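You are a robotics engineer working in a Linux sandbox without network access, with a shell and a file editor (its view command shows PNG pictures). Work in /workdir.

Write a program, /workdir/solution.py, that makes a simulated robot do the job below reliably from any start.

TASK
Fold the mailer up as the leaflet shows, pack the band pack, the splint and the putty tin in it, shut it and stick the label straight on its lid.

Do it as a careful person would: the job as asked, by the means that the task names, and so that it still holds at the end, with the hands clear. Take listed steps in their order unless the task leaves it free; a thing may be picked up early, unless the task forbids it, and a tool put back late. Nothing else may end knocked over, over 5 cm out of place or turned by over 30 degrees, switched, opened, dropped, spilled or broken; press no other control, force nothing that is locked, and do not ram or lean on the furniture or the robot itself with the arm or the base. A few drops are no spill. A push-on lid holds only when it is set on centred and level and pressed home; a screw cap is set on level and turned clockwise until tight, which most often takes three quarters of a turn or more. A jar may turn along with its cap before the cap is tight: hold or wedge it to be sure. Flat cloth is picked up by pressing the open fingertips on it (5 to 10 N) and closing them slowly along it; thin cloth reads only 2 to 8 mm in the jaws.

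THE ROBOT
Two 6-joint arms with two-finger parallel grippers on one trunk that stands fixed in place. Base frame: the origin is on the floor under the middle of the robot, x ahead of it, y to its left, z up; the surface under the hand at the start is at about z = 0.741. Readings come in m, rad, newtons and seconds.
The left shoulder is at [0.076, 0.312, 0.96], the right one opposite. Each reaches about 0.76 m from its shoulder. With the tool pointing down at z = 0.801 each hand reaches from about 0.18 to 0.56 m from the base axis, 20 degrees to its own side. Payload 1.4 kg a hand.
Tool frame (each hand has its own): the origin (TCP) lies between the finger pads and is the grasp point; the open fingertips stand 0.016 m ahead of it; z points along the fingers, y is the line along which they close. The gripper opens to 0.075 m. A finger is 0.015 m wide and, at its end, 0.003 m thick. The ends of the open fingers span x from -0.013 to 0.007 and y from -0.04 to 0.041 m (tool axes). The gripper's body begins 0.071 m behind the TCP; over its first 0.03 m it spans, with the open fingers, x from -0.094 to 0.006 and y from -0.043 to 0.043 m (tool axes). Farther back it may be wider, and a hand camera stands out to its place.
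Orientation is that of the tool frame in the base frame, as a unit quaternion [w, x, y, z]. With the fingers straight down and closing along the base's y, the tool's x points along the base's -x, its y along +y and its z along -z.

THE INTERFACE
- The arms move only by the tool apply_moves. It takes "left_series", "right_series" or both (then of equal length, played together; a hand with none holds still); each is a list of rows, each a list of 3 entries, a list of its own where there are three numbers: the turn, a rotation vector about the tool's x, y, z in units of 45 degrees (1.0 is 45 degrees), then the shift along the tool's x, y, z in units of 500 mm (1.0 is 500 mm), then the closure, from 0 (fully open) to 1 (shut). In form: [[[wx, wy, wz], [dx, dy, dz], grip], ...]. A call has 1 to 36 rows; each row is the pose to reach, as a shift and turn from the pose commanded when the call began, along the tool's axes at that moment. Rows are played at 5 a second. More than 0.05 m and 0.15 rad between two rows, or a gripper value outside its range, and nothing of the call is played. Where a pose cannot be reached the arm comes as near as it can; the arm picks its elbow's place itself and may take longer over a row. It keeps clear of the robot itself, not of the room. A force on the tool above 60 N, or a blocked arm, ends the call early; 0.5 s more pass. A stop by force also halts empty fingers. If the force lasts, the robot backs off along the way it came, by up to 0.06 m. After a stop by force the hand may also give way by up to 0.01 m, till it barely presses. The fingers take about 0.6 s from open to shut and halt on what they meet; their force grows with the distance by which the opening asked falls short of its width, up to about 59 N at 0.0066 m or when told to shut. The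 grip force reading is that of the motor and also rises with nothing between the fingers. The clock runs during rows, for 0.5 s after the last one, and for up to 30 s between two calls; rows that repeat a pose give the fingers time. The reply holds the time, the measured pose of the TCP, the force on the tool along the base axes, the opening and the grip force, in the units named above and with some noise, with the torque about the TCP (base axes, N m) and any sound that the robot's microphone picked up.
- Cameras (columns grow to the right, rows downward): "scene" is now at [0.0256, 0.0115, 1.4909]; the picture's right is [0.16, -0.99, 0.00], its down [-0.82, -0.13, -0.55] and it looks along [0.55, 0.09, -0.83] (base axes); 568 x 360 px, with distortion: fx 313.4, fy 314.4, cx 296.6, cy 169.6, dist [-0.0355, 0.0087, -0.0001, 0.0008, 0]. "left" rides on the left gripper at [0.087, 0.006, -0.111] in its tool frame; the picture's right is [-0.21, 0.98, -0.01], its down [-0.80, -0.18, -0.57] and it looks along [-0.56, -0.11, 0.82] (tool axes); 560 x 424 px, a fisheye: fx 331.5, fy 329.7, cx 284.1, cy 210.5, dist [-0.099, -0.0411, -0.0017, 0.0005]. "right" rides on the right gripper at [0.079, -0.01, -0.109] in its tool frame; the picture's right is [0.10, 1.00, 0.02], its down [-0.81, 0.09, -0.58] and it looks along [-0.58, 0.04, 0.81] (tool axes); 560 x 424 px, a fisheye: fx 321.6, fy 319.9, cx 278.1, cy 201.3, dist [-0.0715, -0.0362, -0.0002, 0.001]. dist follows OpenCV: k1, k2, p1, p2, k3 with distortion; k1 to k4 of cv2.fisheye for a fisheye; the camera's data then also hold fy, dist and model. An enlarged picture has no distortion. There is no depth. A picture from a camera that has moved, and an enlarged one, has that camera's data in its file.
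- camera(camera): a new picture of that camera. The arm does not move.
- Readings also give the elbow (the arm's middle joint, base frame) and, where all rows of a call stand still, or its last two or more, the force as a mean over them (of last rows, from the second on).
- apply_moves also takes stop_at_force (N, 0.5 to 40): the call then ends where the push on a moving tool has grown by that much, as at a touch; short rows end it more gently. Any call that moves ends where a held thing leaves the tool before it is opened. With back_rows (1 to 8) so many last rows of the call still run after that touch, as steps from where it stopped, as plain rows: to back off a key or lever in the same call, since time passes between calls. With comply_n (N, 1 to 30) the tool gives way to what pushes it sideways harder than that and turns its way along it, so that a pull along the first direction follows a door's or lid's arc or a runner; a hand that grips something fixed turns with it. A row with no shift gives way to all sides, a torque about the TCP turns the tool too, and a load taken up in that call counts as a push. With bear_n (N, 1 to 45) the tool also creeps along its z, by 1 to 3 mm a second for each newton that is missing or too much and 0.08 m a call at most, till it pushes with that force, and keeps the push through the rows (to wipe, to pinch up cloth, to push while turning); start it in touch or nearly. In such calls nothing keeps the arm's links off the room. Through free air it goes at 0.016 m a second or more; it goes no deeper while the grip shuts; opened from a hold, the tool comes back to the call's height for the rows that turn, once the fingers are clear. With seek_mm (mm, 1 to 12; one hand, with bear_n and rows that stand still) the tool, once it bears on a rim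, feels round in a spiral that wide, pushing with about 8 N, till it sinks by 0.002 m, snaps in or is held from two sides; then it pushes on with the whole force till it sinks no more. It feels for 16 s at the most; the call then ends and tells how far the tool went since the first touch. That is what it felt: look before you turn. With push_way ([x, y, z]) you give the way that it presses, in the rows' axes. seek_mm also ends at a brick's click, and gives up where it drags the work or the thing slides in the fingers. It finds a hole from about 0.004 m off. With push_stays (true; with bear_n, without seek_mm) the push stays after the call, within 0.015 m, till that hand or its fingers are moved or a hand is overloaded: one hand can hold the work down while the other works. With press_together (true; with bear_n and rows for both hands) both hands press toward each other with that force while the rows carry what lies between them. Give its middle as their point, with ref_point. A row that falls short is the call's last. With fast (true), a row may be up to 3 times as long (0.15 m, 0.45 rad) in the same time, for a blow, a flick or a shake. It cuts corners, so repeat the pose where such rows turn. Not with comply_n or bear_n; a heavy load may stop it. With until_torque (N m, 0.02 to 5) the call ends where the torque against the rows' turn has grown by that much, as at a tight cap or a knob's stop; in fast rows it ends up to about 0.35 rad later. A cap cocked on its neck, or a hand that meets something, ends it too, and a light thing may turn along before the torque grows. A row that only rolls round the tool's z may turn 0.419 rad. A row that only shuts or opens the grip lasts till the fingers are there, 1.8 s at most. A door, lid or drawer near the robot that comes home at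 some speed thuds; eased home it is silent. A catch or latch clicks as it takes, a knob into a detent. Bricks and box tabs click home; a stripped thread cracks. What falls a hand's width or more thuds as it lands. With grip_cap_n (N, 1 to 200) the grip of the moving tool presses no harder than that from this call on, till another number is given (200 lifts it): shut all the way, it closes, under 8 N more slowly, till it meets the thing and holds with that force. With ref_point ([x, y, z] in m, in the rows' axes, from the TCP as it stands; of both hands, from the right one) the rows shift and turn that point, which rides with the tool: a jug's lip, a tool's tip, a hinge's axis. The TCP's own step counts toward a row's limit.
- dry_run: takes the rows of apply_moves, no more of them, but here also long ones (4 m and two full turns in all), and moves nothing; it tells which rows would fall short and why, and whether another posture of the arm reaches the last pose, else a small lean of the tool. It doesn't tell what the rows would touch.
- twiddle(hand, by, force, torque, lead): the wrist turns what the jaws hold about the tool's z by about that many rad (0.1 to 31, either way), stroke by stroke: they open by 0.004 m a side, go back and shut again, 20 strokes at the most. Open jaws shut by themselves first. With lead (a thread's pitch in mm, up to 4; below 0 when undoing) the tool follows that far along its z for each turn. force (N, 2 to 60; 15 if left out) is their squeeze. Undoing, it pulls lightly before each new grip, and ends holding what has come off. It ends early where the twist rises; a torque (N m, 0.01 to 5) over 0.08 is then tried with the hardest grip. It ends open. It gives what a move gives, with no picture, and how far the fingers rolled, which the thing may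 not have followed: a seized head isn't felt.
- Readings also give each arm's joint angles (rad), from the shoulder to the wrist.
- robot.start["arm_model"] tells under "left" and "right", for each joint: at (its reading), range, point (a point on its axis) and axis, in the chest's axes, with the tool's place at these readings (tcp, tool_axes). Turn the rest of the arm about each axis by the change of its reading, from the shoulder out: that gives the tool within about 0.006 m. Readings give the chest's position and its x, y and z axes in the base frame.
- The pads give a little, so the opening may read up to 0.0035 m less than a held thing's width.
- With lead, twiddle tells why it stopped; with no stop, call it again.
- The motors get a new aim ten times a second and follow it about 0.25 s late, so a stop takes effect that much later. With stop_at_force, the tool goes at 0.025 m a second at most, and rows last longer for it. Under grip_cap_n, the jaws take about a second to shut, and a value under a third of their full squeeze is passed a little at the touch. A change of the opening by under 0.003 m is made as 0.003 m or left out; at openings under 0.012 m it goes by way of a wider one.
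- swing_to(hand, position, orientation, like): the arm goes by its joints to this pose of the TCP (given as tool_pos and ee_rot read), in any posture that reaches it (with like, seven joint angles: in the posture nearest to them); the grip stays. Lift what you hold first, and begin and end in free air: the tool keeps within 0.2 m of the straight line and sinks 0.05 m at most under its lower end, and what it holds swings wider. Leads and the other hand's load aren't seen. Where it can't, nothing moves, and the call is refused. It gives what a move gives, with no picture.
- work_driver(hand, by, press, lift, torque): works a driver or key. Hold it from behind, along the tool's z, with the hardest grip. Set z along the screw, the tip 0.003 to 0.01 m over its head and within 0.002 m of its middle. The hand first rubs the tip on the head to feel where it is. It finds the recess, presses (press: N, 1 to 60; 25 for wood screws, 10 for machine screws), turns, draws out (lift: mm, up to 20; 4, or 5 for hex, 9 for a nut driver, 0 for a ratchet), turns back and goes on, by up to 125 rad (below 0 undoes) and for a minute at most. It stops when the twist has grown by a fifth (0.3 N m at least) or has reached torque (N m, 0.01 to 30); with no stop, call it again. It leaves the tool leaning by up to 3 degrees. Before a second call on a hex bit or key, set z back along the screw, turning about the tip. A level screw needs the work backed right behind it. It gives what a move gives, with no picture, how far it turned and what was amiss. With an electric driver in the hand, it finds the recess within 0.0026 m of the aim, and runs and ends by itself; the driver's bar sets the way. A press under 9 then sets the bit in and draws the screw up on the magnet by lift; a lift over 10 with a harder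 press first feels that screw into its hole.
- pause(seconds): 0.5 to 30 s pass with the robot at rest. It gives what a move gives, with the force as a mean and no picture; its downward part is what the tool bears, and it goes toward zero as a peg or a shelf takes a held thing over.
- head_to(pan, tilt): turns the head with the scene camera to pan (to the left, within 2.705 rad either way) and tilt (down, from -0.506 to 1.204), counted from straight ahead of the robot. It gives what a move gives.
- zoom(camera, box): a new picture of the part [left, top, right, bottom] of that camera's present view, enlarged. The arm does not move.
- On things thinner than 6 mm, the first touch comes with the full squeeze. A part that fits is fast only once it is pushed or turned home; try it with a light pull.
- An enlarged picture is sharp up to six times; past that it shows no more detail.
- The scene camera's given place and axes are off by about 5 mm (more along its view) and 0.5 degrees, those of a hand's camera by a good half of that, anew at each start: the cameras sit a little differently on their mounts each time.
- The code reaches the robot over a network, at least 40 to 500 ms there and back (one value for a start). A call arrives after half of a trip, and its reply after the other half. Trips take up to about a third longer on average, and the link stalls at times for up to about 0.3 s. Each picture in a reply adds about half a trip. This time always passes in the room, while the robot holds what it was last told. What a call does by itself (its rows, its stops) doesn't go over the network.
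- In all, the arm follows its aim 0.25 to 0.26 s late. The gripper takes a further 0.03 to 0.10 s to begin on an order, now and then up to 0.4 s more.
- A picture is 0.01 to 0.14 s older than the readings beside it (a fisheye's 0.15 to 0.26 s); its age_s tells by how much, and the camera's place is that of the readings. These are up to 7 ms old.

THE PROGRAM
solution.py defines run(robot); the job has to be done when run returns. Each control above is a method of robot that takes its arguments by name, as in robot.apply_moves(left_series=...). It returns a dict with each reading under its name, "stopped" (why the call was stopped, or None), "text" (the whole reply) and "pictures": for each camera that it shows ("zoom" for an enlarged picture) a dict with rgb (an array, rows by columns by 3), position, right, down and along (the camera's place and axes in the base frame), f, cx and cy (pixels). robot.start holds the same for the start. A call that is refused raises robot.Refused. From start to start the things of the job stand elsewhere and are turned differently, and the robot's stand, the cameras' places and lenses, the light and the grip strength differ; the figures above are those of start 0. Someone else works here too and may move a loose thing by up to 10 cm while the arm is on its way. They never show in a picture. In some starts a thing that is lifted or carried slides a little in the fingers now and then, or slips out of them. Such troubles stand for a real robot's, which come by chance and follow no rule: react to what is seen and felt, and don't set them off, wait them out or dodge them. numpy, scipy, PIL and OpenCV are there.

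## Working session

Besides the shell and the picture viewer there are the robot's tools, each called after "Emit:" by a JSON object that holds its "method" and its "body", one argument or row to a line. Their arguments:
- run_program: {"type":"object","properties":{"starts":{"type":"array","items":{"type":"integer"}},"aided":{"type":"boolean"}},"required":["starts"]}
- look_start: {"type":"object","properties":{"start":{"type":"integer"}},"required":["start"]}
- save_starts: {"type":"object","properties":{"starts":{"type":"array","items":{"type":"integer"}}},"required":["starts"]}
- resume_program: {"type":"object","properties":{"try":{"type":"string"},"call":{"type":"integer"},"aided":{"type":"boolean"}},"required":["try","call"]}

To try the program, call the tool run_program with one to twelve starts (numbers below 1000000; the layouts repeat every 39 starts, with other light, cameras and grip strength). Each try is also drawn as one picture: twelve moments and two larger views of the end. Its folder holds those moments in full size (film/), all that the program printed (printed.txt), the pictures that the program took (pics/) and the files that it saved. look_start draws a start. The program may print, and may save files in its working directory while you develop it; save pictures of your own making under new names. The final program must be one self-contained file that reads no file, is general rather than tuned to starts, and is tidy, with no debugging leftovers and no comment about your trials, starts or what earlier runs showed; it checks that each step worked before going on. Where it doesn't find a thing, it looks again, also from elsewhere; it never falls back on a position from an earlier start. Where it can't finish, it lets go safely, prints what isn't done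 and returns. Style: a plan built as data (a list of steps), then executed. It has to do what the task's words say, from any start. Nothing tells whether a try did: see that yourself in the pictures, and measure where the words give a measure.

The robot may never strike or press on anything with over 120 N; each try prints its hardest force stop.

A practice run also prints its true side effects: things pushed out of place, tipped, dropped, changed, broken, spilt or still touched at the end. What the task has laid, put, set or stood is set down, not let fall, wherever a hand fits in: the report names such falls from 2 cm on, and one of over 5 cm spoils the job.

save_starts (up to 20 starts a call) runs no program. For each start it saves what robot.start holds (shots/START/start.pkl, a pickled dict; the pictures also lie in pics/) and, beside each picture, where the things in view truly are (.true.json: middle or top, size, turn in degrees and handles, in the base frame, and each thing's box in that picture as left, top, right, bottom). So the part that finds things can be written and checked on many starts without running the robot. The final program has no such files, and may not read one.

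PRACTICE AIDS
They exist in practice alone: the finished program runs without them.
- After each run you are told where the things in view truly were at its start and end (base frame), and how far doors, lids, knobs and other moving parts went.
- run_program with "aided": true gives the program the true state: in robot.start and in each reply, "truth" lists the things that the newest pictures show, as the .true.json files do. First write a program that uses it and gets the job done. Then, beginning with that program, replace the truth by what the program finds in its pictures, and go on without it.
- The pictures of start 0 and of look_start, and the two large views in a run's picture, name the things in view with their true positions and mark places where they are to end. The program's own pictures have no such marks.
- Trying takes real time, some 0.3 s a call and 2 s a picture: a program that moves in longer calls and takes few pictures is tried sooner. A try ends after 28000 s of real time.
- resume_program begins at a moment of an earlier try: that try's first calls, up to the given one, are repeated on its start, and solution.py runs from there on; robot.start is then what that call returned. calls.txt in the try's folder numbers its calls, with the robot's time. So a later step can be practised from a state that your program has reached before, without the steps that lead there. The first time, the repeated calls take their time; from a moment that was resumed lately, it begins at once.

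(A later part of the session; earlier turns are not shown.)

Emit:
{"method": "run_program", "body": {
  "starts": [12],
  "aided": true
}}

```text
start 12: the program ran to its end; ended at 93 s after 344 calls; force stops 0; side effects: none; picture: runs/119_start12/film.png
truly, at the start (base frame, m): mailer middle [0.45, 0.119, 0.736], turned -84.0 degrees; band pack middle [0.473, -0.23, 0.743], turned -16.0 degrees; mailer inside top [0.454, 0.119, 0.737], turned -84.0 degrees; splint middle [0.573, 0.466, 0.744], turned 74.0 degrees; putty tin middle [0.482, 0.424, 0.743], turned 27.0 degrees; label middle [0.66, -0.149, 0.809], turned -109.0 degrees; mailer right front ear middle [0.372, -0.017, 0.736], turned to -0.0 degrees (shut 90.0, open 0.0); mailer right wall top middle [0.468, -0.05, 0.736], turned to 0.0 degrees (shut 90.0, open 0.0); mailer right inner wall middle [0.472, -0.084, 0.736], turned to 0.0 degrees (shut 90.0, open 0.0); mailer right outer wall middle [0.464, -0.015, 0.736], turned to 0.0 degrees (shut 90.0, open 0.0); mailer front wall middle [0.358, 0.109, 0.736], turned to 0.0 degrees (shut 90.0, open 0.0); mailer right back ear middle [0.555, 0.002, 0.736], turned to 0.0 degrees (shut 90.0, open 0.0); mailer back wall middle [0.543, 0.129, 0.736], turned to -0.0 degrees (shut 90.0, open 0.0); mailer left front ear middle [0.346, 0.236, 0.736], turned to -0.0 degrees (shut 90.0, open 0.0); mailer left inner wall middle [0.429, 0.322, 0.736], turned to 0.0 degrees (shut 90.0, open 0.0); mailer right lid wing middle [0.647, 0.024, 0.736], turned to 0.0 degrees (shut 90.0, open 0.0)
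truly, at the end (base frame, m): mailer middle [0.45, 0.119, 0.736], turned -84.0 degrees; band pack middle [0.473, -0.23, 0.743], turned -16.0 degrees; mailer inside top [0.454, 0.119, 0.737], turned -84.0 degrees; splint middle [0.573, 0.466, 0.744], turned 74.0 degrees; putty tin middle [0.482, 0.424, 0.743], turned 27.0 degrees; label middle [0.66, -0.149, 0.809], turned -109.0 degrees; mailer left inner wall middle [0.429, 0.322, 0.736], turned to 0.0 degrees (shut 90.0, open 0.0); mailer left front ear middle [0.346, 0.236, 0.736], turned to -0.0 degrees (shut 90.0, open 0.0); mailer left wall top middle [0.432, 0.288, 0.736], turned to 0.0 degrees (shut 90.0, open 0.0); mailer left outer wall middle [0.436, 0.253, 0.736], turned to 0.0 degrees (shut 90.0, open 0.0); mailer left back ear middle [0.528, 0.255, 0.736], turned to 0.0 degrees (shut 90.0, open 0.0); mailer front wall middle [0.358, 0.109, 0.736], turned to 0.0 degrees (shut 90.0, open 0.0)
truly, parts that move: mailer right front ear turns from 90 (shut) to 0 (open) degrees: -0 at the start, -0 to -0 on the way, -0 at the end; mailer right wall top turns from 90 (shut) to 0 (open) degrees: 0 at the start, 0 to 0 on the way, 0 at the end; mailer right inner wall turns from 90 (shut) to 0 (open) degrees: 0 at the start, 0 to 0 on the way, 0 at the end; mailer right outer wall turns from 90 (shut) to 0 (open) degrees: 0 at the start, 0 to 0 on the way, 0 at the end; mailer front wall turns from 90 (shut) to 0 (open) degrees: 0 at the start, 0 to 0 on the way, 0 at the end; mailer right back ear turns from 90 (shut) to 0 (open) degrees: 0 at the start, 0 to 0 on the way, 0 at the end; mailer back wall turns from 90 (shut) to 0 (open) degrees: -0 at the start, -0 to -0 on the way, -0 at the end; mailer left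 front ear turns from 90 (shut) to 0 (open) degrees: -0 at the start, -0 to -0 on the way, -0 at the end
```

```bash
cd /workdir && cat > tmp/e.py <<'E'
import sys,pickle,re;sys.path.insert(0,'tools')
from fake import *
from solution import *
from builtins import print
D=pickle.load(open('/workdir/runs/119_start12/body.pkl','rb'))
print(Counter(re.sub(r'[-0-9.]+','N',t)[:130] for *_,t in D).most_common(4))
R=[]
for h,T,c,t in D:
    m=re.search(r"row 6: the arm would meet the robot's body; short by ([0-9.]+) m",t)
    if m and 'row 5' not in t and 'row 4' not in t:
        X=pose(None,EX*float(m[1]))@T;a=arm_balls(h,solve_arm(h,X)[0])[0];P=[apply(X,[-0.044,0,-0.085]),a[0],apply(X,[.086,0,-.122])]
        R.append((float(m[1])-.03,h,X,c,P))
R.sort(key=lambda r:-r[0]);print(len(R),np.percentile([r[0] for r in R],[0,10,50,90,100])*1e3)
for r in R[:10]: print('%.0f'%(r[0]*1e3),r[1],r[3],r[2][:3,2]*9,r[2][:3,0]*9,*[p*1e3 for p in r[4]])
pickle.dump(R,open('/workdir/tmp/body.pkl','wb'))
E
python3 tmp/e.py
```

```text
[('every row is in reach', 187), ("left hand would fall short: row N (row N: the arm would meet the robot's body; short by N m and N rad; no clear posture reaches th", 77), ("right hand would fall short: row N (row N: the arm would meet the robot's body; short by N m and N rad; no clear posture reaches t", 70), ("right hand would fall short: row N, N (row N: the arm would meet the robot's body; short by N m and N rad; no clear posture reache", 3)]
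147 [-26 -20 3 15 50]
50 right 0.0 [9 -0 -2] [-0 -9 0] [315 146 772] [237 151 797] [279 16 779]
49 right 1.0 [6 6 -4] [4 -7 -4] [287 18 822] [237 -31 864] [324 -104 778]
45 right 0.0 [9 -0 -2] [-1 -8 -4] [310 154 816] [233 159 841] [261 42 760]
44 left 1.0 [9 -0 -2] [-0 9 -2] [309 -133 824] [232 -138 849] [266 -7 799]
42 right 0.0 [9 2 -2] [-1 -3 -9] [305 26 853] [230 8 879] [254 -23 738]
40 right 0.0 [8 -2 -4] [1 -7 6] [295 -57 790] [228 -31 828] [274 -147 889]
38 left 1.0 [9 2 -2] [-2 9 2] [298 -117 757] [225 -147 778] [238 -4 798]
34 left 1.0 [-0 -4 -8] [-9 -2 1] [265 336 953] [274 373 1026] [139 321 1000]
28 left 0.0 [9 2 -2] [-2 9 2] [288 -152 797] [215 -182 816] [228 -38 838]
24 right 0.0 [8 -2 -4] [2 -5 7] [280 86 792] [211 114 827] [274 20 910]
```

```bash
cd /workdir && cat >> tmp/e.py <<'E'
def feats(h,X,c):
    a=arm_balls(h,solve_arm(h,X)[0])[0];half=(1-c)*.0375
    return np.array([a[0],a[1],a[2],a[3],apply(X,[.086,0,-.122]),min(apply(X,[(-.09,s*.04,-.078) for s in(1,-1)]),key=lambda p:p[0]),min(apply(X,[(x,s*(half+.025),-.06) for s in(1,-1) for x in(0,-.09)]),key=lambda p:p[0]),apply(X,[-0.044,0,-0.085]),apply(X,TIP)])
B=np.array([feats(h,X,c) for _,h,X,c,_ in R]);F=np.array([feats(h,T,c) for h,T,c,t in D if t.startswith('every')])
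A=np.vstack([B,F]);low=np.where(A[...,2]<.95,A[...,0],9)
lim=np.percentile(low,1,axis=0);print('lim',lim*1e3,low.min(0)*1e3)
g=B[...,0]-lim;print(np.bincount(g.argmin(1)),np.percentile(g.min(1),[10,50,75,90,100])*1e3)
for k in range(9):
    s=g.argmin(1)==k
    if s.any(): print(k,np.percentile(B[s,k,0],[0,50,90,100])*1e3,'z max',B[s,k,2].max())
for k in np.argsort(-g.min(1))[:5]: print(R[k][1],R[k][2][:3,2]*9,R[k][2][:3,0]*9,B[k,:,0]*1e3,B[k,0]*1e3,B[k,2]*1e3)
E
python3 tmp/e.py | tail -n +13
```

```text
lim [156 172 151 197 138 140 123 200 174] [156 160 134 188 138 140 121 200 169]
[  0   0   0 119  21   1   0   5   1] [-43 -12 8 32 46]
3 [110 176 211 238] z max 1.125092452365784
4 [105 172 179 184] z max 1.003155957972846
5 [155 155 155 155] z max 0.7885227127472113
7 [207 211 214 216] z max 0.8702350567676611
8 [184 184 184 184] z max 0.7590826442905902
left [2 -8 -4] [-8 -3 2] [301 359 277 278 184 340 255 311 296] [301 342 860] [277 338 930]
left [2 -6 -6] [-9 -1 -2] [308 356 318 297 180 358 271 315 291] [308 460 904] [318 467 978]
left [4 -4 -7] [-8 -1 -4] [288 339 269 252 179 354 277 313 314] [288 437 915] [269 426 986]
left [2 -5 -7] [-7 -6 2] [272 316 277 264 179 292 240 283 273] [272 484 880] [277 489 955]
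left [3 -2 -8] [-7 -5 -2] [286 340 258 238 185 329 267 306 305] [286 383 933] [258 373 1002]
```

```bash
cd /workdir && cat >> tmp/e.py <<'E'
print('=====')
def pts(h,X):
    a=arm_balls(h,solve_arm(h,X)[0])[0];return np.array([apply(X,[-0.044,0,-0.085]),a[0],apply(X,[.086,0,-.122]),a[2],a[3],a[4]])
B=np.array([pts(h,X) for _,h,X,c,_ in R]);F=np.array([pts(h,pose(None,.03*EX)@T) for h,T,c,t in D if t.startswith('every')])
def G(P,p): return np.maximum(P[...,0]-p[:6],P[...,2]-p[6:]).min(1)
def cost(p): g=G(B,p);return 12*np.maximum(g,0).sum()+np.maximum(-g,0).sum()+np.maximum(.03-G(F,p),0).sum()
p=np.array([.232,.188,.17,.18,.2,.17,1.02,.98,.96,.95,.95,.95]);rng=np.random.default_rng(0);c=cost(p)
for i in range(40000):
    q=p+rng.normal(0,.015,12)*(rng.random(12)<.2);d=cost(q)+1e-4*(q-p).sum()
    if d<c: p,c=q,cost(q)
print(p*1e3,np.percentile(G(B,p),[0,10,50,90,97,100])*1e3,np.percentile(G(F,p),[0,10,50,90])*1e3)
E
python3 tmp/e.py | sed -n '/=====/,$p'
```

```text
=====
[220 -5139 184 204 198 194 940 -4199 875 940 937 956] [-37 -17 -6 2 8 44] [-16 10 16 50]
```

```bash
cd /workdir && grep MOVED runs/11[34]_*/log.txt | grep -v "MOVED mailer" | sed -E 's/runs.//; s/_start/:/; s/.log.txt: *MOVED//' | cut -c1-120 | head -14; echo; grep "MOVED mailer" runs/114_*/log.txt | awk '{print $NF}' | sort | uniq -c | sort -rn | head -24 | tr -s ' ' | tr '\n' ';'; python3 - <<'E'
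import json
print([(t['name'],t['size']) for t in json.load(open('/workdir/shots/0/pics/000_scene.true.json'))][:3] if 0 else '')
E
W=150 sh v.sh 114_start12 60 454 | grep -i "band"
```

```text
114:0 putty tin [110s] [-53 -45 0] 1 slide>begin>travel>follow
114:0 band pack [338s] [-38 14 0] -28 
114:12 band pack [1408s] [-17 -4 0] 0 
114:12 splint [1408s] [-16 -3 1] 0 
114:12 putty tin [1408s] [-15 -4 1] 1 
114:12 band pack [1428s] [0 4 0] -358 
114:12 splint [1428s] [4 1 0] 3 
114:12 band pack [1438s] [20 37 0] 358 step_back>travel>follow
114:12 splint [1438s] [11 36 0] -2 step_back>travel>follow
114:12 putty tin [1438s] [14 37 0] -2 step_back>travel>follow
114:12 band pack [1444s] [-6 -61 0] -352 drag>clamp>travel>follow
114:12 splint [1444s] [10 -60 0] 7 drag>clamp>travel>follow
114:12 putty tin [1444s] [3 -60 0] 8 drag>clamp>travel>follow
114:12 band pack [1446s] [18 -25 0] -1 drag>clamp

 19 step_back>travel>let_go; 11 0; 9 -2; 8 -1; 7 2; 7 -4; 7 -3; 6 -5; 5 raise_back>hold>bear_down; 4 3; 3 1; 3 -8; 2 recover; 2 bring_to>step_back>travel>follow; 2 4; 2 -9; 2 -6; 1 step_back>travel>follow; 1 shut_lid>begin>travel>follow; 1 roll_side>stand_walls>wait; 1 recover>grip; 1 fold_wing>clamp>travel>follow; 1 carry>begin>travel>follow; 1 25;
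 CARRY band pack [468 -231] 163 to [412 -380] 90
STEP [1084s #442] pack the band pack (0)
PRINT Could not pack the band pack: the band pack is not between the fingers @pack>carry>feel.
STEP [1108s #453] pack the band pack (1)
 ITEM band pack [376 -291] 89 err[-4 -0] -1.0 size[82 49 19] [83 49 18] tilt 0 in [338 -43 0] 179
 CARRY band pack [376 -291] 89 to [427 99] -0
 ITEM band pack [426 99] -1 err[-2 -2] 0.3 size[78 46 18] [83 49 18] tilt 0 in [-53 4 3] 90
```

```bash
cd /workdir && cat > tmp/e.py <<'E'
import sys;sys.path.insert(0,'tools');from ed import *
cut('src/motion.py','    def __init__(self, hand, table, points, other, load=0.0):','    def clearance(','''    def __init__(self, arm, table, points, other):
        self.arm, self.hand, self.load, self.table, self.points, self.other = arm, arm.hand, arm.load, table, points, other

    def from_robot(self, T, closure):
        """The least gap to the other arm and the trunk. The robot guards its trunk by the poses that it reads."""
        (arm, arm_radii), (tool, tool_radii) = arm_balls(self.hand, solve_arm(self.hand, T)[0]), gripper_balls(T, closure)
        gaps = nearest(np.concatenate([arm, tool], 1), np.concatenate([arm_radii, tool_radii]), *self.other)
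        q = self.arm.read_joints(T)
        parts = np.concatenate([apply(forward(self.hand, q)[0], np.array([(-44, 0, -85), (86, 0, -122)]) * MM),
                                arm_balls(self.hand, q)[0][:, [0, 2, 3, 4]]], 1)
        trunk = np.maximum(parts[..., 0] - (0.225, 0.182, 0.185, 0.205, 0.2, 0.195), parts[..., 2] - 0.96).min(1)
        return np.minimum(gaps, trunk) - self.arm.wariness

''')
sub('src/motion.py','''        self.load = 0.0  # radius of what it carries
''','''        self.load = 0.0  # radius of what it carries
        self.wariness = 0.0  # a wider berth for the robot itself, after it has balked
''','''    def to_read(self, true):
        q = solve_arm(self.hand, inverse(self._base(self.errors)) @ true)[0]
        q = q - self._bend(gravity_torques(self.hand, q), self.errors)
        return forward(self.hand, np.clip(q, JOINT_LOW + 0.02, JOINT_HIGH - 0.02))[0]
''','''    def read_joints(self, true):
        q = solve_arm(self.hand, inverse(self._base(self.errors)) @ true)[0]
        return np.clip(q - self._bend(gravity_torques(self.hand, q), self.errors), JOINT_LOW + 0.02, JOINT_HIGH - 0.02)

    def to_read(self, true):
        return forward(self.hand, self.read_joints(true))[0]
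''','''            wanted = {hand: [(arm.told''','''            for arm in self.arms.values():
                arm.wariness += 0.008 * bool(re.search("would meet|near the", reply["text"]) and arm.wariness < 0.02)
            wanted = {hand: [(arm.told''')
sub('src/work.py','''        return Room(hand, self.mailer[2, 3], np.vstack(points),
                    whole_arm(arm.hand, *(other or ([arm.at, arm.aim], arm.closure))), self.arms[hand].load)''',
'''        return Room(self.arms[hand], self.mailer[2, 3], np.vstack(points),
                    whole_arm(arm.hand, *(other or ([arm.at, arm.aim], arm.closure))))''',
'''all of the untouched blank, and those of locked sides."""
        if not any(self.angles.values()):''','''all of the untouched blank or the shut box, and those of locked sides."""
        if not any(self.angles.values()) or "lid" in self.achieved:''')
sub('exp/dev.py','Room(hand,r.table','Room(b.arms[hand],r.table','Room(hand,-1,','Room(b.arms[hand],-1,')
sub('src/fold.py','for angle in (10, 22, 36, 52, 70, 88, 104, 122)]','for angle in (10, 22, 36, 50, 65, 80, 95, 110)]','stop(54, 170)','stop(50, 170)',
'[(55, 0), (72, 5), (120, 0)], stroke','[(55, 0), (62, -12), (80, -12), (80, -26)], stroke',
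'def rearing(panel, edge, out, way, back, lean, length):','def rearing(panel, edge, out, way, back, lean, length, depth):',
'length: of the crease, in mm.','length: of the crease; depth: of the finger, in mm.',
'/ MM - 17 * rot(','/ MM - depth * rot(','np.interp(slope, (60, 120), (75, 40))','np.interp(slope, (60, 120), (75, 23 + depth))',
'lean, 200)','lean, 200, 17)','lean, 70)','lean, 75, 28)','s * EX, 63.7, 52, 2.4','s * EX, 63.7, 48, 2.4',
'''        then = side_angles(hand, raised, rolled)
''','''        then = {**side_angles(hand, raised, rolled), "back": 93}
''','angles=side_angles(hand, 90, 180), speed=0.05,','angles={**side_angles(hand, 90, 180), "back": 92}, speed=0.05,')
sub('src/shut.py','(82, 5) if flap == "tuck" else (100, 2)','(82, 5) if flap == "tuck" else (90, 2)','np.linspace(now, 172, 7)','np.linspace(now, 172 if flap == "tuck" else 158, 7)')
E
python3 tmp/e.py; sh b.sh; cat > tmp/t.py <<'E'
import sys;sys.path.insert(0,'tools')
from top import *
from solution import *
from builtins import print
S.log=print
b=snap('114_start0',406);b.angles.update(back=88,front=88)
for w in (17,30):
  b.angles['left wing']=w
  way_in = side_seating('left', [(86, 30, 30, 34, 3.5, 2), (95, 33, 22, 20, 4, 2), (95, 33, 17, 15, 5, 6)])
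  st=b.plan('left',side_rolling('left',24,b.angles)+way_in)
  Mi=inverse(b.mailer);P=apply(b.mailer@folded({**b.angles,'back':90})['left wing'],PANEL_POINTS['left wing']);r=Room(b.arms['left'],0,P,whole_arm('right',PARKED['right'],1))
  for k,(T,s) in enumerate(zip(st.poses,st.stops)):
    X=Mi@T;print(apply(X,TIP)*1e3,X[:3,2]*9,X[:3,0]*9,'o%.0f'%((1-s.closure)*75),'wing',r.clearance(blend(st.poses[max(k-1,0)],T,np.array([.33,.66,1])),s.closure)*1e3) if w==17 or k>5 else 0
E
python3 tmp/t.py
```

```text
why: reach 1 of 1
  why z [-0 6 -6] x [-0 -6 -6] table/trunk 47 other 89 {'left wing': -4}Traceback (most recent call last):
  File "/workdir/tmp/t.py", line 10, in <module>
    st=b.plan('left',side_rolling('left',24,b.angles)+way_in)
  File "/workdir/solution.py", line 2523, in _new
    def _new(*a,**k): return f(old,*a,**k)
                             ~^^^^^^^^^^^^
  File "/workdir/solution.py", line 2623, in _
    try: return old(self,hand,*choices)
                ~~~^^^^^^^^^^^^^^^^^^^^
  File "/workdir/solution.py", line 1454, in plan
    raise trouble
  File "/workdir/solution.py", line 1449, in plan
    found.append((*plan_stroke(self.mailer, stops, (self.room(hand, stop.angles, stop.without, other)
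                   ~~~~~~~~~~~^^^^^^^^^^^^^^^^^^^^^^^^^^^^^^^^^^^^^^^^^^^^^^^^^^^^^^^^^^^^^^^^^^^^^^^
                                                    for stop in stops)), stops))
                                                    ^^^^^^^^^^^^^^^^^^^
  File "/workdir/solution.py", line 974, in plan_stroke
    raise Trouble(f"the {room.hand} hand has {lack} at stop {len(trail)} of its stroke")
solution.Trouble: the left hand has no room at stop 8 of its stroke @plan>plan_stroke
```

```bash
cd /workdir && sed -i "s/(86, 30, 30,/(86, 22, 30,/; s/(95, 33,/(95, 25,/g; s/side_rolling('left',24/side_rolling('left',14/" tmp/t.py && python3 tmp/t.py 2>&1 | head -14; W=250 sh v.sh 114_start9 399 427 | grep -v SEEN; grep -n "PALM =" src/core.py; grep -h -B14 -m1 click runs/089_start12/log.txt | cut -c1-150 | tr -s ' '
```

```text
[-190 14 50] [7 2 -6] [2 -9 -2] o66 wing [43 43 43]
[-163 14 55] [6 4 -5] [3 -8 -2] o40 wing [47 39 31]
[-139 14 65] [5 6 -4] [4 -7 -4] o40 wing [24 17 18]
[-111 14 67] [5 7 -4] [5 -6 -4] o41 wing [17 17 20]
[-90 14 61] [3 7 -5] [3 -6 -6] o43 wing [19 18 19]
[-87 14 53] [2 7 -5] [2 -5 -7] o41 wing [23 28 32]
[-87 14 44] [1 7 -5] [1 -5 -7] o35 wing [32 32 32]
[-90 14 35] [0 7 -6] [0 -6 -7] o27 wing [28 22 17]
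[-103 22 31] [-0 6 -6] [-0 -6 -6] o34 wing [13 10 6]
[-105 25 22] [-0 6 -6] [-0 -6 -6] o20 wing [8 6 6]
[-102 25 17] [-0 6 -6] [-0 -6 -6] o15 wing [7 7 7]
why: reach 1 of 1
  why z [-0 6 -6] x [-0 -6 -6] table/trunk 47 other 85 {'left wing': -4}
Traceback (most recent call last):
STEP [1091s #399] lock the left side (1)
 MOVED mailer [14 -7 0] -5 
 10/10 lag[-21 -17 -35]: l tip[-81 50 52] z[0 7 -6] F[-4 -15 26] o32 r tip[40 3 1] z[-1 3 -8] F[-2 2 18] Li=127 Lt=-8 Lo=91 B=90 Lfe=99 Lbe=112
 >> heard: click, click roll_side
127:PALM = (7 * MM, 0, -62 * MM)
 MOVED [573s] [4 -3 0] -2.0 ['run', 'roll_side', 'play', 'move', 'play']
[573s] 8/8 lag[-9 -8 -13]: l tip[-94 38 44] F[3 -3 10] o33 M[388, 41, 736] -93 t0 | B=78.9 F=79.3 Lbe=89.6 Lfe=89.6 Li=123.0 Lo=90.0 Lt=23.1 Lw=20.
LOOK rolled [586s] M[388, 41, 736] -93 t0 | B~80.0 F~80.0 Lbe=81.8 Lfe=82.3 Li=67.1 Lo=51.8 Lt=8.9 Lw=20.6 Rbe~82.0 Rfe~85.0 Ri=43.2 Ro~41.0
 plan z+0+0-9 x+9+0+0; z+0+0-9 x+9+0+0; z+0+0-9 x+9+0+0;
[593s] 3/3 lag[-1 -1 1]: r tip[104 -34 58] F[2 -2 10] o0 M[388, 41, 736] -93 t0 | B=79.1 F=92.2 Lbe~81.8 Lfe=88.4 Li~67.1 Lo~51.8 Lt~8.9 Lw~20.6 Rb
 plan z+0+4-8 x+9+2+1; z+0+4-8 x+9+2+1; z+0+4-8 x+9+2+1;
[603s] 3/3 lag[-2 1 1]: r tip[106 33 60] F[-4 2 8] o0 M[388, 41, 736] -93 t0 | B=87.6 F=85.6 Lbe~81.8 Lfe~88.4 Li~67.1 Lo~51.8 Lt~8.9 Lw~20.6 Rbe=8
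LOOK stood [614s] M[388, 41, 736] -93 t0 | B~86.0 F~86.0 Lbe=83.1 Lfe=83.0 Li=67.0 Lo=49.1 Lt=8.9 Lw=16.5 Rbe~82.0 Rfe~85.0 Ri=43.1 Ro~41.0
 plan z+7+2-6 x+2-9-2; z+5+6-4 x+4-7-4; z+3+7-5 x+3-6-6; z+1+7-6 x+1-6-7; z+0+6-6 x+0-6-6; z+0+6-6 x+0-6-6; z+0+6-6 x+0-6-6;
[623s] held z[-2 3 -8]: r tip[33 -4 0] F[-0 -1 18] o0 M[388, 41, 736] -93 t0 | B=85.7 F=85.6 Lbe=83.1 Lfe=83.0 Li~67.0 Lo~49.1 Lt~8.9 Lw~16.5 Rbe=81.
 >> [634s] stopped in row 34 (left hand): the held thing left the tool; the commanded pose is now the measured one 
[639s] 10/10 lag[0 0 -2]: l tip[-103 33 19] F[5 -0 4] o15 M[389, 41, 736] -92 t0 | B=84.4 F=84.4 Lbe=89.9 Lfe=89.9 Li=122.5 Lo=90.4 Lt=52.0 Lw~16.5
[640s] 1/1 lag[5 1 -1]: l tip[-105 32 18] F[4 -2 12] o12 M[389, 41, 736] -92 t0 | B=84.4 F=84.4 Lbe=90.0 Lfe=90.0 Li=121.0 Lo=90.4 Lt=57.1 Lw~16.5 
[642s] 1/1 lag[2 1 -1]: l tip[-104 32 19] F[5 0 12] o15 M[389, 41, 736] -92 t0 | B=84.4 F=84.4 Lbe=89.7 Lfe=89.7 Li=118.1 Lo=90.2 Lt=57.4 Lw~16.5 R
 >> [643s] heard: click, click
```

```bash
cd /workdir && cat > tmp/e.py <<'E'
import sys;sys.path.insert(0,'tools');from ed import *
sub('src/fold.py','[(86, 30, 30, 34, 3.5, 2), (95, 33, 22, 20, 4, 2), (95, 33, 17, 15, 5, 6)]','[(86, 21, 30, 34, 3.5, 2), (95, 23, 22, 20, 4, 2), (95, 23, 17, 15, 5, 6)]',
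'[(95, 33, 19, 18, 1, 0), (82, 30, 30, 44, 0, 0), (78, 24, 100, 70, 0, 0)]','[(95, 23, 19, 18, 1, 0), (82, 20, 30, 44, 0, 0), (78, 12, 100, 70, 0, 0)]',
'''    if not presses:
        way_in, way_out = way_in[:1], way_out[1:]
''','','side_rolling(hand, 24,','side_rolling(hand, 14,','[(95, 33, 17, wide, 6, press) for press in presses for','[(95, 23, 17, wide, 6, press) for press in (12, 18, 23, 28, 10, 22, 32, 40) for',
'def roll_side(bench, attempt, hand, presses=()):','def lock_side(bench, attempt, hand):','presses on its ridge with these forces, till','presses on its ridge ever harder, till',
'''        angles = {"back": angle, "lid": 2}
''','''        angles = {"back": angle, "lid": min(2, 1.9 * (155 - angle))}  # the lid comes to lie on the front wall
''','''def raise_front(bench, attempt):
    stroke = bench.plan("left", *(front_turning(-32, bench.angles["front"], 149, lean) for lean in LEANS))''',
'''def raise_front(bench, attempt, over):
    stroke = bench.plan("left", *(front_turning(-32, bench.angles["front"], over + 5 * bool(attempt), lean) for lean in LEANS))''',
'bench.angles["back"], 149))','bench.angles["back"], 161 + 5 * bool(attempt)))',
'np.linspace(over, 88, 5)[1:]','np.linspace(over, 0.62 * (over - 8), 5)[1:]',
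'''eased([stop(88, 25)] + [stop(angle) for angle in np.linspace(88, over, 5)[:-1]])''','''eased([stop(92, 28)] + [stop(angle) for angle in np.linspace(92, over, 5)[:-1]])''')
cut('src/shut.py','def flap_bending(','    skews =','''def flap_bending(hand, flap, angles, over, rest, press):
    """Stops that take a flap of the standing lid by its faces, bend it over and let it go where it should rest."""
    s, now = SIDE[hand], angles[flap]
''')
sub('src/shut.py','[stop(0.78 * over), stop(rest)','[stop((over + rest) / 2), stop(rest)','''def bend_wings(''','''def straighten_wing(bench, attempt):
    """A wing that was bent in lifting the lid is in the way of the hand that locks the side."""
    stroke = bench.plan("left", flap_bending("left", "left wing", bench.angles, -20, 8, 0))
    bench.hold([(x, 0) for x in (55, 75, 30)], stroke, press=14)
    work_flaps(bench, stroke)


def bend_wings(''','f"{hand} wing", bench.angles)) for hand in HANDS))','f"{hand} wing", bench.angles, 90, 48, 2)) for hand in HANDS))',
'''flap_nipping if bench.angles["tuck"] > 30 else flap_bending''','''flap_nipping if bench.angles["tuck"] > 28 else partial(flap_bending, over=82, rest=43, press=5)''',
'''    stroke = bench.plan("left", lid_lowering("left", bench.angles))
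    bench.play(bench.begin(stroke)[:-2])
    bench.rig.wait(3)
    bench.play(stroke[-2:])
    bench.angles["lid"] = 90
''','''    plan_labelling(bench)  # once it is shut, the box cannot be moved
    stroke = bench.plan("left", lid_lowering("left", bench.angles))
    bench.play(bench.begin(stroke)[:-2])
    home = bench.short_of(stroke[:-2])[2] > -5 * MM
    bench.rig.wait(3 if home else 0.5)
    bench.play(stroke[-2:])
    bench.angles["lid"] = 45
    bench.step_back()
    bench.seen, bench.angles = bench.angles, {**bench.angles, **SHUT}
    check_lid(bench)
''','stop(90, 30), stop(90, 30, high=40)])','stop(90, 30), stop(50, 30, high=40)])',
'''def shut_lid(''','''def check_lid(bench):
    """A half-open lid has much the outline of a shut one, but shows edges where that would be plain."""
    bench.achieved.discard("lid")
    find_mailer(bench)
    view = bench.eyes.close_up(apply(bench.mailer, LID_TOP), 0.16, 0.1)
    top = LID_TOP + np.stack(np.meshgrid(np.arange(-82, 83), np.arange(-46, 50), [0]), -1)[:, :, 0] * MM
    shades = cv2.blur(hues(sample(view.rgb, view.project(apply(bench.mailer, top)))), (15, 5))
    steps = np.linalg.norm(shades[7:] - shades[:-7], axis=2)
    if bench.angles["lid"] > 85 and steps.mean(1).max() < 0.08:
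        bench.angles.update(SHUT)
        bench.achieved.add("lid")
    else:
        bench.seen["lid"] = bench.angles["lid"] = min(bench.angles["lid"], 50)


def shut_lid(''','''def flap_spot(''','''SHUT = {"lid": 90, "tuck": 92, "left wing": 92, "right wing": 92, "front": 90, "back": 90}
LID_TOP = np.array([0, 0, 65]) * MM


def flap_spot(''')
sub('src/label.py','''def stick_label(bench, attempt):
    """The left hand keeps the lid down, which the glue would else draw open."""
    peeling = label_peeling(inverse(bench.mailer) @ bench.label)
    stroke = bench.plan("right", peeling + label_laying())
    laying, pressing = stroke[len(peeling):], bench.plan("right", label_pressing())
    bench.play(bench.begin(stroke)[:1])
    bench.home_in("right", stroke.poses[1])
    bench.rig.grip("right", 1)
    bench.play(stroke[3:len(peeling)])
''','''def plan_labelling(bench):
    peeling = label_peeling(inverse(bench.mailer) @ bench.label)
    stroke = bench.plan("right", peeling + label_laying())
    return stroke[:len(peeling)], stroke[len(peeling):], bench.plan("right", label_pressing())


def stick_label(bench, attempt):
    """The left hand keeps the lid down, which the glue would else draw open."""
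    find_label(bench)
    peeling, laying, pressing = plan_labelling(bench)
    bench.play(bench.begin(peeling)[:1])
    bench.home_in("right", peeling.poses[1])
    bench.rig.grip("right", 1)
    bench.play(peeling[3:])
''','Stop(poses, costs, closure','Stop(poses, costs, SHUT, closure','without=("lid",))','angles=SHUT, without=("lid",))','pose(None, np.array([13, 0, 65]) * MM)','pose(None, LID_TOP + 8 * MM * EX)',
'''    bench.achieved.add("label")''','''    bench.step_back()
    bench.eyes.close_up(apply(bench.mailer, LID_TOP), 0.16, 0.1)
    bench.achieved.add("label")''')
sub('src/look.py','''            fit = MailerFit(eyes.close_up(apply(mailer, HUB), 0.33, 0.26), height''','''            fit = MailerFit(eyes.close_up(apply(mailer, middle), *half), height''',
'''    guesses = [bench.seen]''','''    middle, half = ((0, 0.025, 0.09), (0.25, 0.18)) if "right side" in bench.achieved else (HUB, (0.33, 0.26))
    guesses = [bench.seen]''')
sub('src/sight.py','''        return max([x, *states], key=lambda y: self.score(y, 1.5 + step / 4) - min(1.5, np.abs(y - x).sum() / 10))''',
'''        return max([x, *states], key=lambda y: self.score(y, 1.5 + step / 4) - np.interp(np.abs(y - x).sum(), (0, 15, 25, 60), (0, 1.5, 1.5, 6)))''')
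cut('src/plan.py','    Step("raise the front wall"','    *[Step(f"turn in','''    Step("lift the front wall", partial(raise_front, over=137), crease("front"), 58, 46, OPEN),
    Step("prise up the lid", prise_wing, crease("left wing", "back"), 7, 6, BY_THE_WING),
    Step("lift the lid", lift_back, crease("back"), 36, 33, BY_THE_WING),
    Step("stand the back wall up", raise_back, crease("back"), 85, 68, OPEN),
    Step("straighten the left wing", straighten_wing,
         lambda bench: 0 if "left side" in bench.achieved else -bench.angles["left wing"], -22, -24, OPEN),
    Step("stand the front wall up", partial(raise_front, over=161), crease("front"), 86, 72, OPEN),
''')
cut('src/plan.py','    Step("roll the left side over"','    *[Step(f"pack the','''    *[Step(f"lock the {hand} side", partial(lock_side, hand=hand), achieved(f"{hand} side"), stand=TRAY, tries=7) for hand in HANDS],
''')
sub('src/plan.py','38, 25, TRAY','35, 25, TRAY','90, 75, TRAY) for hand','85, 78, TRAY) for hand','shut_lid, crease("lid"), 86, 84, TRAY)','shut_lid, achieved("lid"), stand=TRAY)','achieved("label"), stand=TRAY)','achieved("label"))',
'''(step.kept if step.what in bench.passed else step.goal)]''','''(step.kept if step.what in bench.passed else step.goal)]''',
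'''        bench.passed.discard(step.what)
''','''        (bench.passed.add if bench.attempts[step.what] == 2 else bench.passed.discard)(step.what)
''','''    try:
        if step.stand:''','''    for arm in bench.arms.values():
        arm.wariness *= bool(attempt)
    try:
        if step.stand:''','# once done, it has to be done again if the measure falls under this','# what will do once it is done, or has been tried three times')
sub('src/slide.py','bench.angles["front"] > 60','bench.angles["front"] > 45')
open('exp/dev.py','a').write('''
BADS=[]
@wrapped(MailerFit,'track')
def _(old,self,mailer,guesses,turns):
    r=old(self,mailer,guesses,turns);A=r[1];T={n:TRUE_ANGLES[n] for n in FRESH}
    e=max([abs(A[n]-T[n]) for n in T if not re.search('top|inner',n)]+[abs(rolled(A,h)-rolled(T,h)) for h in HANDS if h+' top' in T and h+' inner' in T]+[0])
    if e>9 or r[2]<.88 or 20<guesses[-1]['lid']: BADS.append(dict(call=NOW[1],pose=self.view.pose,height=self.height,locked=self.locked,mailer=mailer,guesses=guesses,turns=list(turns),truth=T,e=e));pickle.dump(BADS,open('bads.pkl','wb'))
    return r
EYE=[]
def hand_shot(b,hand,tag,**k):
    b.rig.wait();r=b.rig.robot.camera(camera=hand);_moved(r);a=b.arms[hand];p=dict(r['pictures'][hand]);p['rgb']=cv2.imencode('.png',p['rgb'])[1]
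    EYE.append(dict(tag=tag,call=NOW[1],pic=p,pose=a.at@a.camera_mount(),tool=a.at,mailer=b.mailer,label=b.label,truth=copy.deepcopy({n:TRUTH.get(n) for n in ('label','mailer',*ITEMS)}),**k));pickle.dump(EYE,open('eye.pkl','wb'))
@wrapped(Bench,'begin')
def _(old,b,st):
    r=old(b,st);c=callers(3)
    if c.endswith('carry') and len(st.stops)>3: n=st.stops[0].without[0];hand_shot(b,st.hand,n,item=vars(b.items[n]))
    if c.endswith('stick_label') and len(st.stops)<12: hand_shot(b,st.hand,'label')
    return r
@wrapped(Bench,'home_in')
def _(old,b,hand,*a):
    old(b,hand,*a)
    if callers(3).endswith('stick_label') and b.holds: hand_shot(b,hand,'hanging');shot(b,(0,0,90));t=TRUTH.get('label');log('   hanging',*((np.array(t['centre'])*1e3,t['yaw'],t['tilt']) if t else ()))
@wrapped(None,'stick_label')
def _(old,b,a):
    old(b,a)
    if TRUTH: t,m=TRUTH['label'],TRUTH['mailer'];log('  STUCK',apply(inverse(level(*m['centre'][:2],b.mailer[2,3],m['yaw']*DEG)),np.array(t['centre']))*1e3,'yaw',t['yaw']-m['yaw'],'tilt',t['tilt'],'lid',TRUE_ANGLES['lid'])
''')
E
python3 tmp/e.py; sh b.sh; cat f.sh fs.sh; sed -n '/^def stub/,$p' tools/fake.py
```

```text
# kinematic stand-in on some layouts, two at a time; logs in tmp/f<start>/log.txt
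cd /workdir; cp solution.py tmp/solution_f.py; export S=solution_f; echo "$@" | tr ' ' '\n' | OMP_NUM_THREADS=1 OPENBLAS_NUM_THREADS=1 xargs -P2 -I{} sh -c 'D=/workdir/tmp/f{} timeout 500 python3 tools/fake.py {} > tmp/f{}.out 2>&1'
# summary of stand-in logs
for n in "$@"; do f=/workdir/tmp/f$n/log.txt; echo "$n: slide $(grep -c SLIDE $f) drag $(grep -c DRAG $f) carry $(grep -c CARRY $f) notat $(grep -c 'not at' $f) $(grep END $f | cut -c4-) $(grep -E 'PRINT|CRASH' $f | cut -c7-110 | uniq | head -3 | tr '\n' '|')"; done
def stub(f,st):
    T=f.truth
    def find_blank(b):
        m=T['mailer'];b.mailer=S.level(*m['centre'][:2],m['foot_top_z'][0],m['yaw']*S.DEG);b.edge=EDGES[st%39];b.eyes.overview();b.table_hue=S.table_hue(b.eyes.whole,b.mailer[2,3])
    def find_item(b,n):
        t=T[n];b.items.setdefault(n,S.Item(S.level(*t['centre'][:2],t['foot_top_z'][0],t['yaw']*S.DEG),np.array(t['size'])));b.things[n]=S.box_points(b.items[n].place,t['size'])
    def find_label(b):
        t=T['label'];b.label=S.level(*t['centre'],t['yaw']*S.DEG);b.things['feeder']=S.box_points(b.label@S.FEEDER_FOOT,S.FEEDER)
    def find_mailer(b): b.seen=dict(b.angles);S.log('  SEEN',S.pstr(b.mailer),S.astr(b))
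    S.find_blank,S.find_item,S.find_label,S.find_mailer=find_blank,find_item,find_label,find_mailer
    S.standing_things=lambda *a:LEAF.get(st%39,np.zeros((0,3)))
    S.camera_over_blank=lambda view,m:view.pose
    exec(open('/workdir/tools/stubs.py').read(),dict(S=S,f=f,np=np,os=os))
S.Bench.short_of=lambda b,s:np.zeros(3)
_lg=S.Bench.let_go
def lg(b,h):
    if h in b.holds: b.rig.move({h:[b.holds[h][0]]},0.2)
    _lg(b,h)
S.Bench.let_go=lg
if __name__=='__main__':
    st=int(sys.argv[1]);f=Fake(st)
    if os.environ.get('PERC'): S.TRUTH.update(f.truth)
    else: EDGES,LEAF=pickle.load(open('/workdir/tools/edges.pkl','rb'));stub(f,st)
    S.run(f);print(open('log.txt').read())
```

```bash
cd /workdir && cat >> tools/stubs.py <<'E'

S.hand_shot=lambda *a,**k:0
S.check_lid=lambda b:b.achieved.add('lid')
E
sh f.sh 12 18 20 5 13 23; sh fs.sh 12 18 20 5 13 23
```

```text
12: slide 2 drag 1 carry 4 notat 12  [812s #308] real 48 cpu 47 Could not fold the tuck flap: the left hand has no room at stop 0 of its stroke @drag>plan>plan_stroke.|Not done: fold the tuck flap; fold the left wing; fold the right wing; shut the lid; stick the label on|
18: slide 0 drag 0 carry 0 notat 0  [84s #48] real 10 cpu 11 Could not prise up the front wall: the hands cannot get at the blank's corners @bring_to>slide.|Not done: prise up the front wall; lift the front wall; prise up the lid; lift the lid; stand the back w|
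20: slide 1 drag 2 carry 1 notat 1  [631s #231] real 47 cpu 46 Could not lock the left side: the left hand has no room at stop 0 of its stroke @drag>plan>plan_stroke.|Not done: lock the left side; lock the right side; pack the band pack; pack the splint; pack the putty t|
5: slide 1 drag 4 carry 1 notat 13  [681s #254] real 54 cpu 54 Could not lock the left side: the left hand has no room at stop 0 of its stroke @drag>plan>plan_stroke.|Not done: lock the left side; lock the right side; pack the band pack; pack the splint; pack the putty t|
13: slide 3 drag 5 carry 2 notat 39  [692s #272] real 47 cpu 46 Could not prise up the right side: the left hand has no room at stop 0 of its stroke @drag>plan>plan_str|Not done: prise up the right side; raise the right side; lock the left side; lock the right side; pack t|
23: slide 0 drag 0 carry 0 notat 0  [82s #48] real 1 cpu 2 Could not prise up the front wall: there is no place for the mailer where the hands have room @bring_to>|Not done: prise up the front wall; lift the front wall; prise up the lid; lift the lid; stand the back w|
```

```bash
cd /workdir && cat > tmp/e.py <<'E'
import sys;sys.path.insert(0,'tools');from ed import *
sub('src/slide.py','[bench.angles["front"]], 90','[min(88, bench.angles["front"])], 90')
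sub('tools/surv.py','''    print(st,'leaf\'''','''    E=pickle.load(open('/workdir/tools/edges.pkl','rb'));E[0][st%39]=b.edge;E[1][st%39]=lf;pickle.dump(E,open('/workdir/tools/edges.pkl','wb')) if st<39 else 0
    print(st,'leaf\'''')
E
python3 tmp/e.py; sh b.sh; python3 tools/surv.py '114_*' >/dev/null 2>&1; python3 tools/top.py 18 23 13 5 20 36; grep -h "not at" tmp/f{5,12,13}/log.txt | cut -d']' -f2 | cut -d' ' -f3- | sort | uniq -c | sort -rn | head -8; grep -A1 "why: " tmp/f20/log.txt | head -2
```

```text
     31 left hand has no room at stop 1 of its stroke 
     20 left hand has no room at stop 0 of its stroke 
     12 left hand has no room at stop 7 of its stroke 
      1 right hand has no room at stop 2 of its stroke 
why: reach 12 of 12
  why z [-2 -1 -9] x [-9 0 2] table/trunk 77 other 117 {'lid': -5, 'tuck': -7, 'right wing': -2}
```

View /workdir/tmp/top.png

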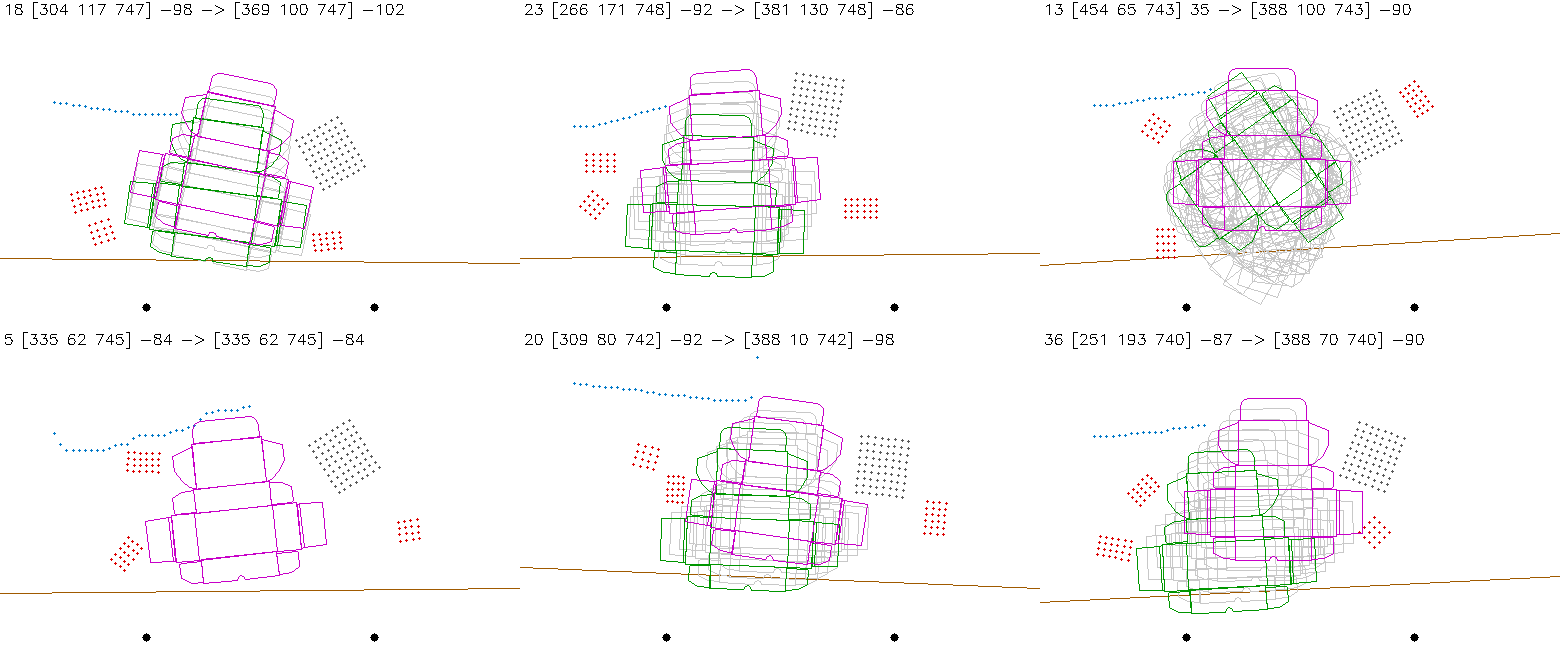

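```bash
cd /workdir && cat > tmp/t.py <<'E'
import sys;sys.path.insert(0,'tools')
from top import *
from solution import *
from builtins import print
b=bench(int(sys.argv[1]));S.log=print
fr=way_to(b,best_place(b,FLAT,prise_front,.7));print([pstr(T) for T in fr]);fr=fr[:2]
pairs=[(a,c) for a in NOTCHES for c in NOTCHES if np.any(a!=c) and faces(a,c) and faces(c,a)]
for p in pairs:
    tips=apply(fr,np.array([off_notch(n,17) for n in p])*MM)
    if np.diff(tips[...,1]).max()>.05: continue
    s=f"{p[0][0][:2]}{p[1][0][:2]} inl{b.inland(tips).min()*1e3:.0f}"
    for h in HANDS:
        try: b.plan(h,wedging(b,*p[::-SIDE[h]],fr));s+=' ok'
        except Trouble as e: s+=' '+e.args[0][13:36]
    print(s)
E
python3 tmp/t.py 18 | grep -v "why: " | cut -c1-150
```

```text
['[304 117 747] -98', '[299 108 747] -102', '[334 104 747] -102', '[369 100 747] -102']
  why z [1 -1 -9] x [-6 6 -2] table/trunk -70 other -70 {'feeder': -70, 'band pack': -70, 'splint': -70, 'putty tin': -70, 'leaflet': -70}
[0 -110][102 122] inl-15  has no room at stop 0  ok
[-157 -62][157 62] inl65 ok ok
[-157 -62][102 122] inl65 ok ok
[-157 -62][88 240] inl65 ok ok
  why z [-5 0 -7] x [7 2 -5] table/trunk -37 other -37 {'feeder': -37, 'band pack': -37, 'splint': -37, 'putty tin': -37, 'leaflet': -37}
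[-157 62][157 -62] inl4 ok d has no room at stop 0
  why z [-2 0 -9] x [9 0 -2] table/trunk 87 other 172 {'leaflet': -6}
  why z [-1 -1 -9] x [6 6 -2] table/trunk -66 other -66 {'feeder': -66, 'band pack': -66, 'splint': -66, 'putty tin': -66, 'leaflet': -66}
[-102 122][0 -110] inl-15  has no room at stop 0  d has no room at stop 0
  why z [-2 0 -9] x [9 0 -2] table/trunk 87 other 172 {'leaflet': -6}
  why z [-5 0 -7] x [7 2 -5] table/trunk -37 other -37 {'feeder': -37, 'band pack': -37, 'splint': -37, 'putty tin': -37, 'leaflet': -37}
[-102 122][157 -62] inl4  has no room at stop 0  d has no room at stop 0
  why z [-2 0 -9] x [9 0 -2] table/trunk 87 other 172 {'leaflet': -6}
[-102 122][102 122] inl223  has no room at stop 0  ok
  why z [0 2 -9] x [-0 -9 -2] table/trunk 87 other 244 {'leaflet': -20}
  why z [-5 0 -7] x [7 2 -5] table/trunk -37 other -37 {'feeder': -37, 'band pack': -37, 'splint': -37, 'putty tin': -37, 'leaflet': -37}
[-88 240][157 -62] inl4  has no room at stop 0  d has no room at stop 0
```

```bash
cd /workdir && cat > tmp/t2.py <<'E'
import sys;sys.path.insert(0,'tools')
from surv import *
for st,px in ((13,[(208,135),(67,147),(197,26),(30,38)]),):
    v=View(load(sorted(glob.glob(f'/workdir/runs/114_start{st}/pics/*scene.png'))[1]));B=v.on_plane(np.array(px[:2],float),.745)
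    for z in (.95,.98,1.01,1.04): T=v.on_plane(np.array(px[2:],float),z);print(z,np.linalg.norm(B[0]-B[1]),np.linalg.norm(T[0]-T[1]),((T-B)*1e3).ravel())
E
python3 tmp/t2.py
```

```text
0.95 0.410173359344733 0.46834261196528143 [223 32 205 223 90 205]
0.98 0.410173359344733 0.4423139377174887 [178 16 235 181 48 235]
1.01 0.410173359344733 0.4162852634696962 [132 -1 265 139 7 265]
1.04 0.410173359344733 0.3902565892219036 [87 -17 295 97 -35 295]
```

```bash
cd /workdir && cat > tmp/e.py <<'E'
import sys;sys.path.insert(0,'tools');from ed import *
sub('src/survey.py','''feet[feet[:, 0] < 0.88, None] + np.outer(height + np.arange(0.01, 0.36, 0.035), EZ))''','''feet[feet[:, 0] < 0.88, None] + height * EZ + np.outer(np.arange(0.01, 0.33, 0.03), (0.33, 0, 1)))''',
'Points of upright walls along the near side of whatever else stands on the far part of the table.','Points of the leaflet, which leans back from the near side of whatever else is on the far part of the table.')
cut('src/motion.py','    def from_robot(','        q = self.arm.read_joints','''    def from_other_arm(self, T, closure):
        (arm, arm_radii), (tool, tool_radii) = arm_balls(self.hand, solve_arm(self.hand, T)[0]), gripper_balls(T, closure)
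        return nearest(np.concatenate([arm, tool], 1), np.concatenate([arm_radii, tool_radii]), *self.other)

    def from_robot(self, T, closure):
        """The least gap to the other arm and the trunk. The robot guards its trunk by the poses that it reads."""
''')
sub('src/motion.py','np.minimum(gaps, trunk)','np.minimum(self.from_other_arm(T, closure), trunk)')
sub('src/slide.py','.from_robot(A, 1)','.from_other_arm(A, 1)')
E
python3 tmp/e.py; sh b.sh; cat > fs.sh <<'E'
# summary of stand-in logs
for n in "$@"; do f=/workdir/tmp/f$n/log.txt; echo "$n: s$(grep -c SLIDE $f) d$(grep -c DRAG $f) c$(grep -c CARRY $f) $(grep END $f | cut -d' ' -f2,7) $(awk '/^STEP/{s=$4"-"$6$7} /not at/{c[s]++} END{for(k in c) printf "%s:%d ",k,c[k]}' $f) $(grep -E 'PRINT|CRASH' $f | grep -v 'Not done' | cut -c7-130 | sed 's/Could not //; s/ of its stroke//' | uniq | head -2 | tr '\n' '|')"; done
E
sh f.sh 12 18 20 5 13 23 36 0; sh fs.sh 12 18 20 5 13 23 36 0
```

```text
12: s1 d3 c4 [1048s 55 fold-tuckflap:3  Done.|
18: s1 d1 c2 [276s 13 prise-thelid:2 lift-lid(0):2 lift-lid(1):2 lift-lid(2):1 lift-lid(3):2 lift-lid(4):10  lift the lid: there is no place for the mailer where the hands have room @bring_to>best_place.|lift the lid: the left hand has no room at stop 1 @drag>plan>plan_stroke.|
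20: s1 d7 c4 [1115s 67 stand-backwall:2 fold-tuckflap:3 lock-rightside:2  Done.|
5: s2 d7 c4 [1146s 70 lift-lid(0):1 stand-backwall:13 fold-tuckflap:3  prise up the front wall: there is no place for the mailer where the hands have room @bring_to>best_place.|Done.|
13: s3 d9 c5 [1224s 73 lift-lid(0):1 stand-backwall:90 fold-tuckflap:3 turn-theright:1  stand the back wall up: there is no place for the mailer where the hands have room @bring_to>best_place.|Done.|
23: s2 d5 c5 [1122s 61 lift-lid(0):2 stand-backwall:28 fold-tuckflap:1  Done.|
36: s1 d9 c4 [1155s 59 lift-lid(0):2 stand-backwall:17 fold-tuckflap:5 turn-theright:2  fold the tuck flap: the left hand has no room at stop 0 @drag>plan>plan_stroke.|Done.|
0: s2 d1 c4 [1046s 49 fold-tuckflap:1  Done.|
```

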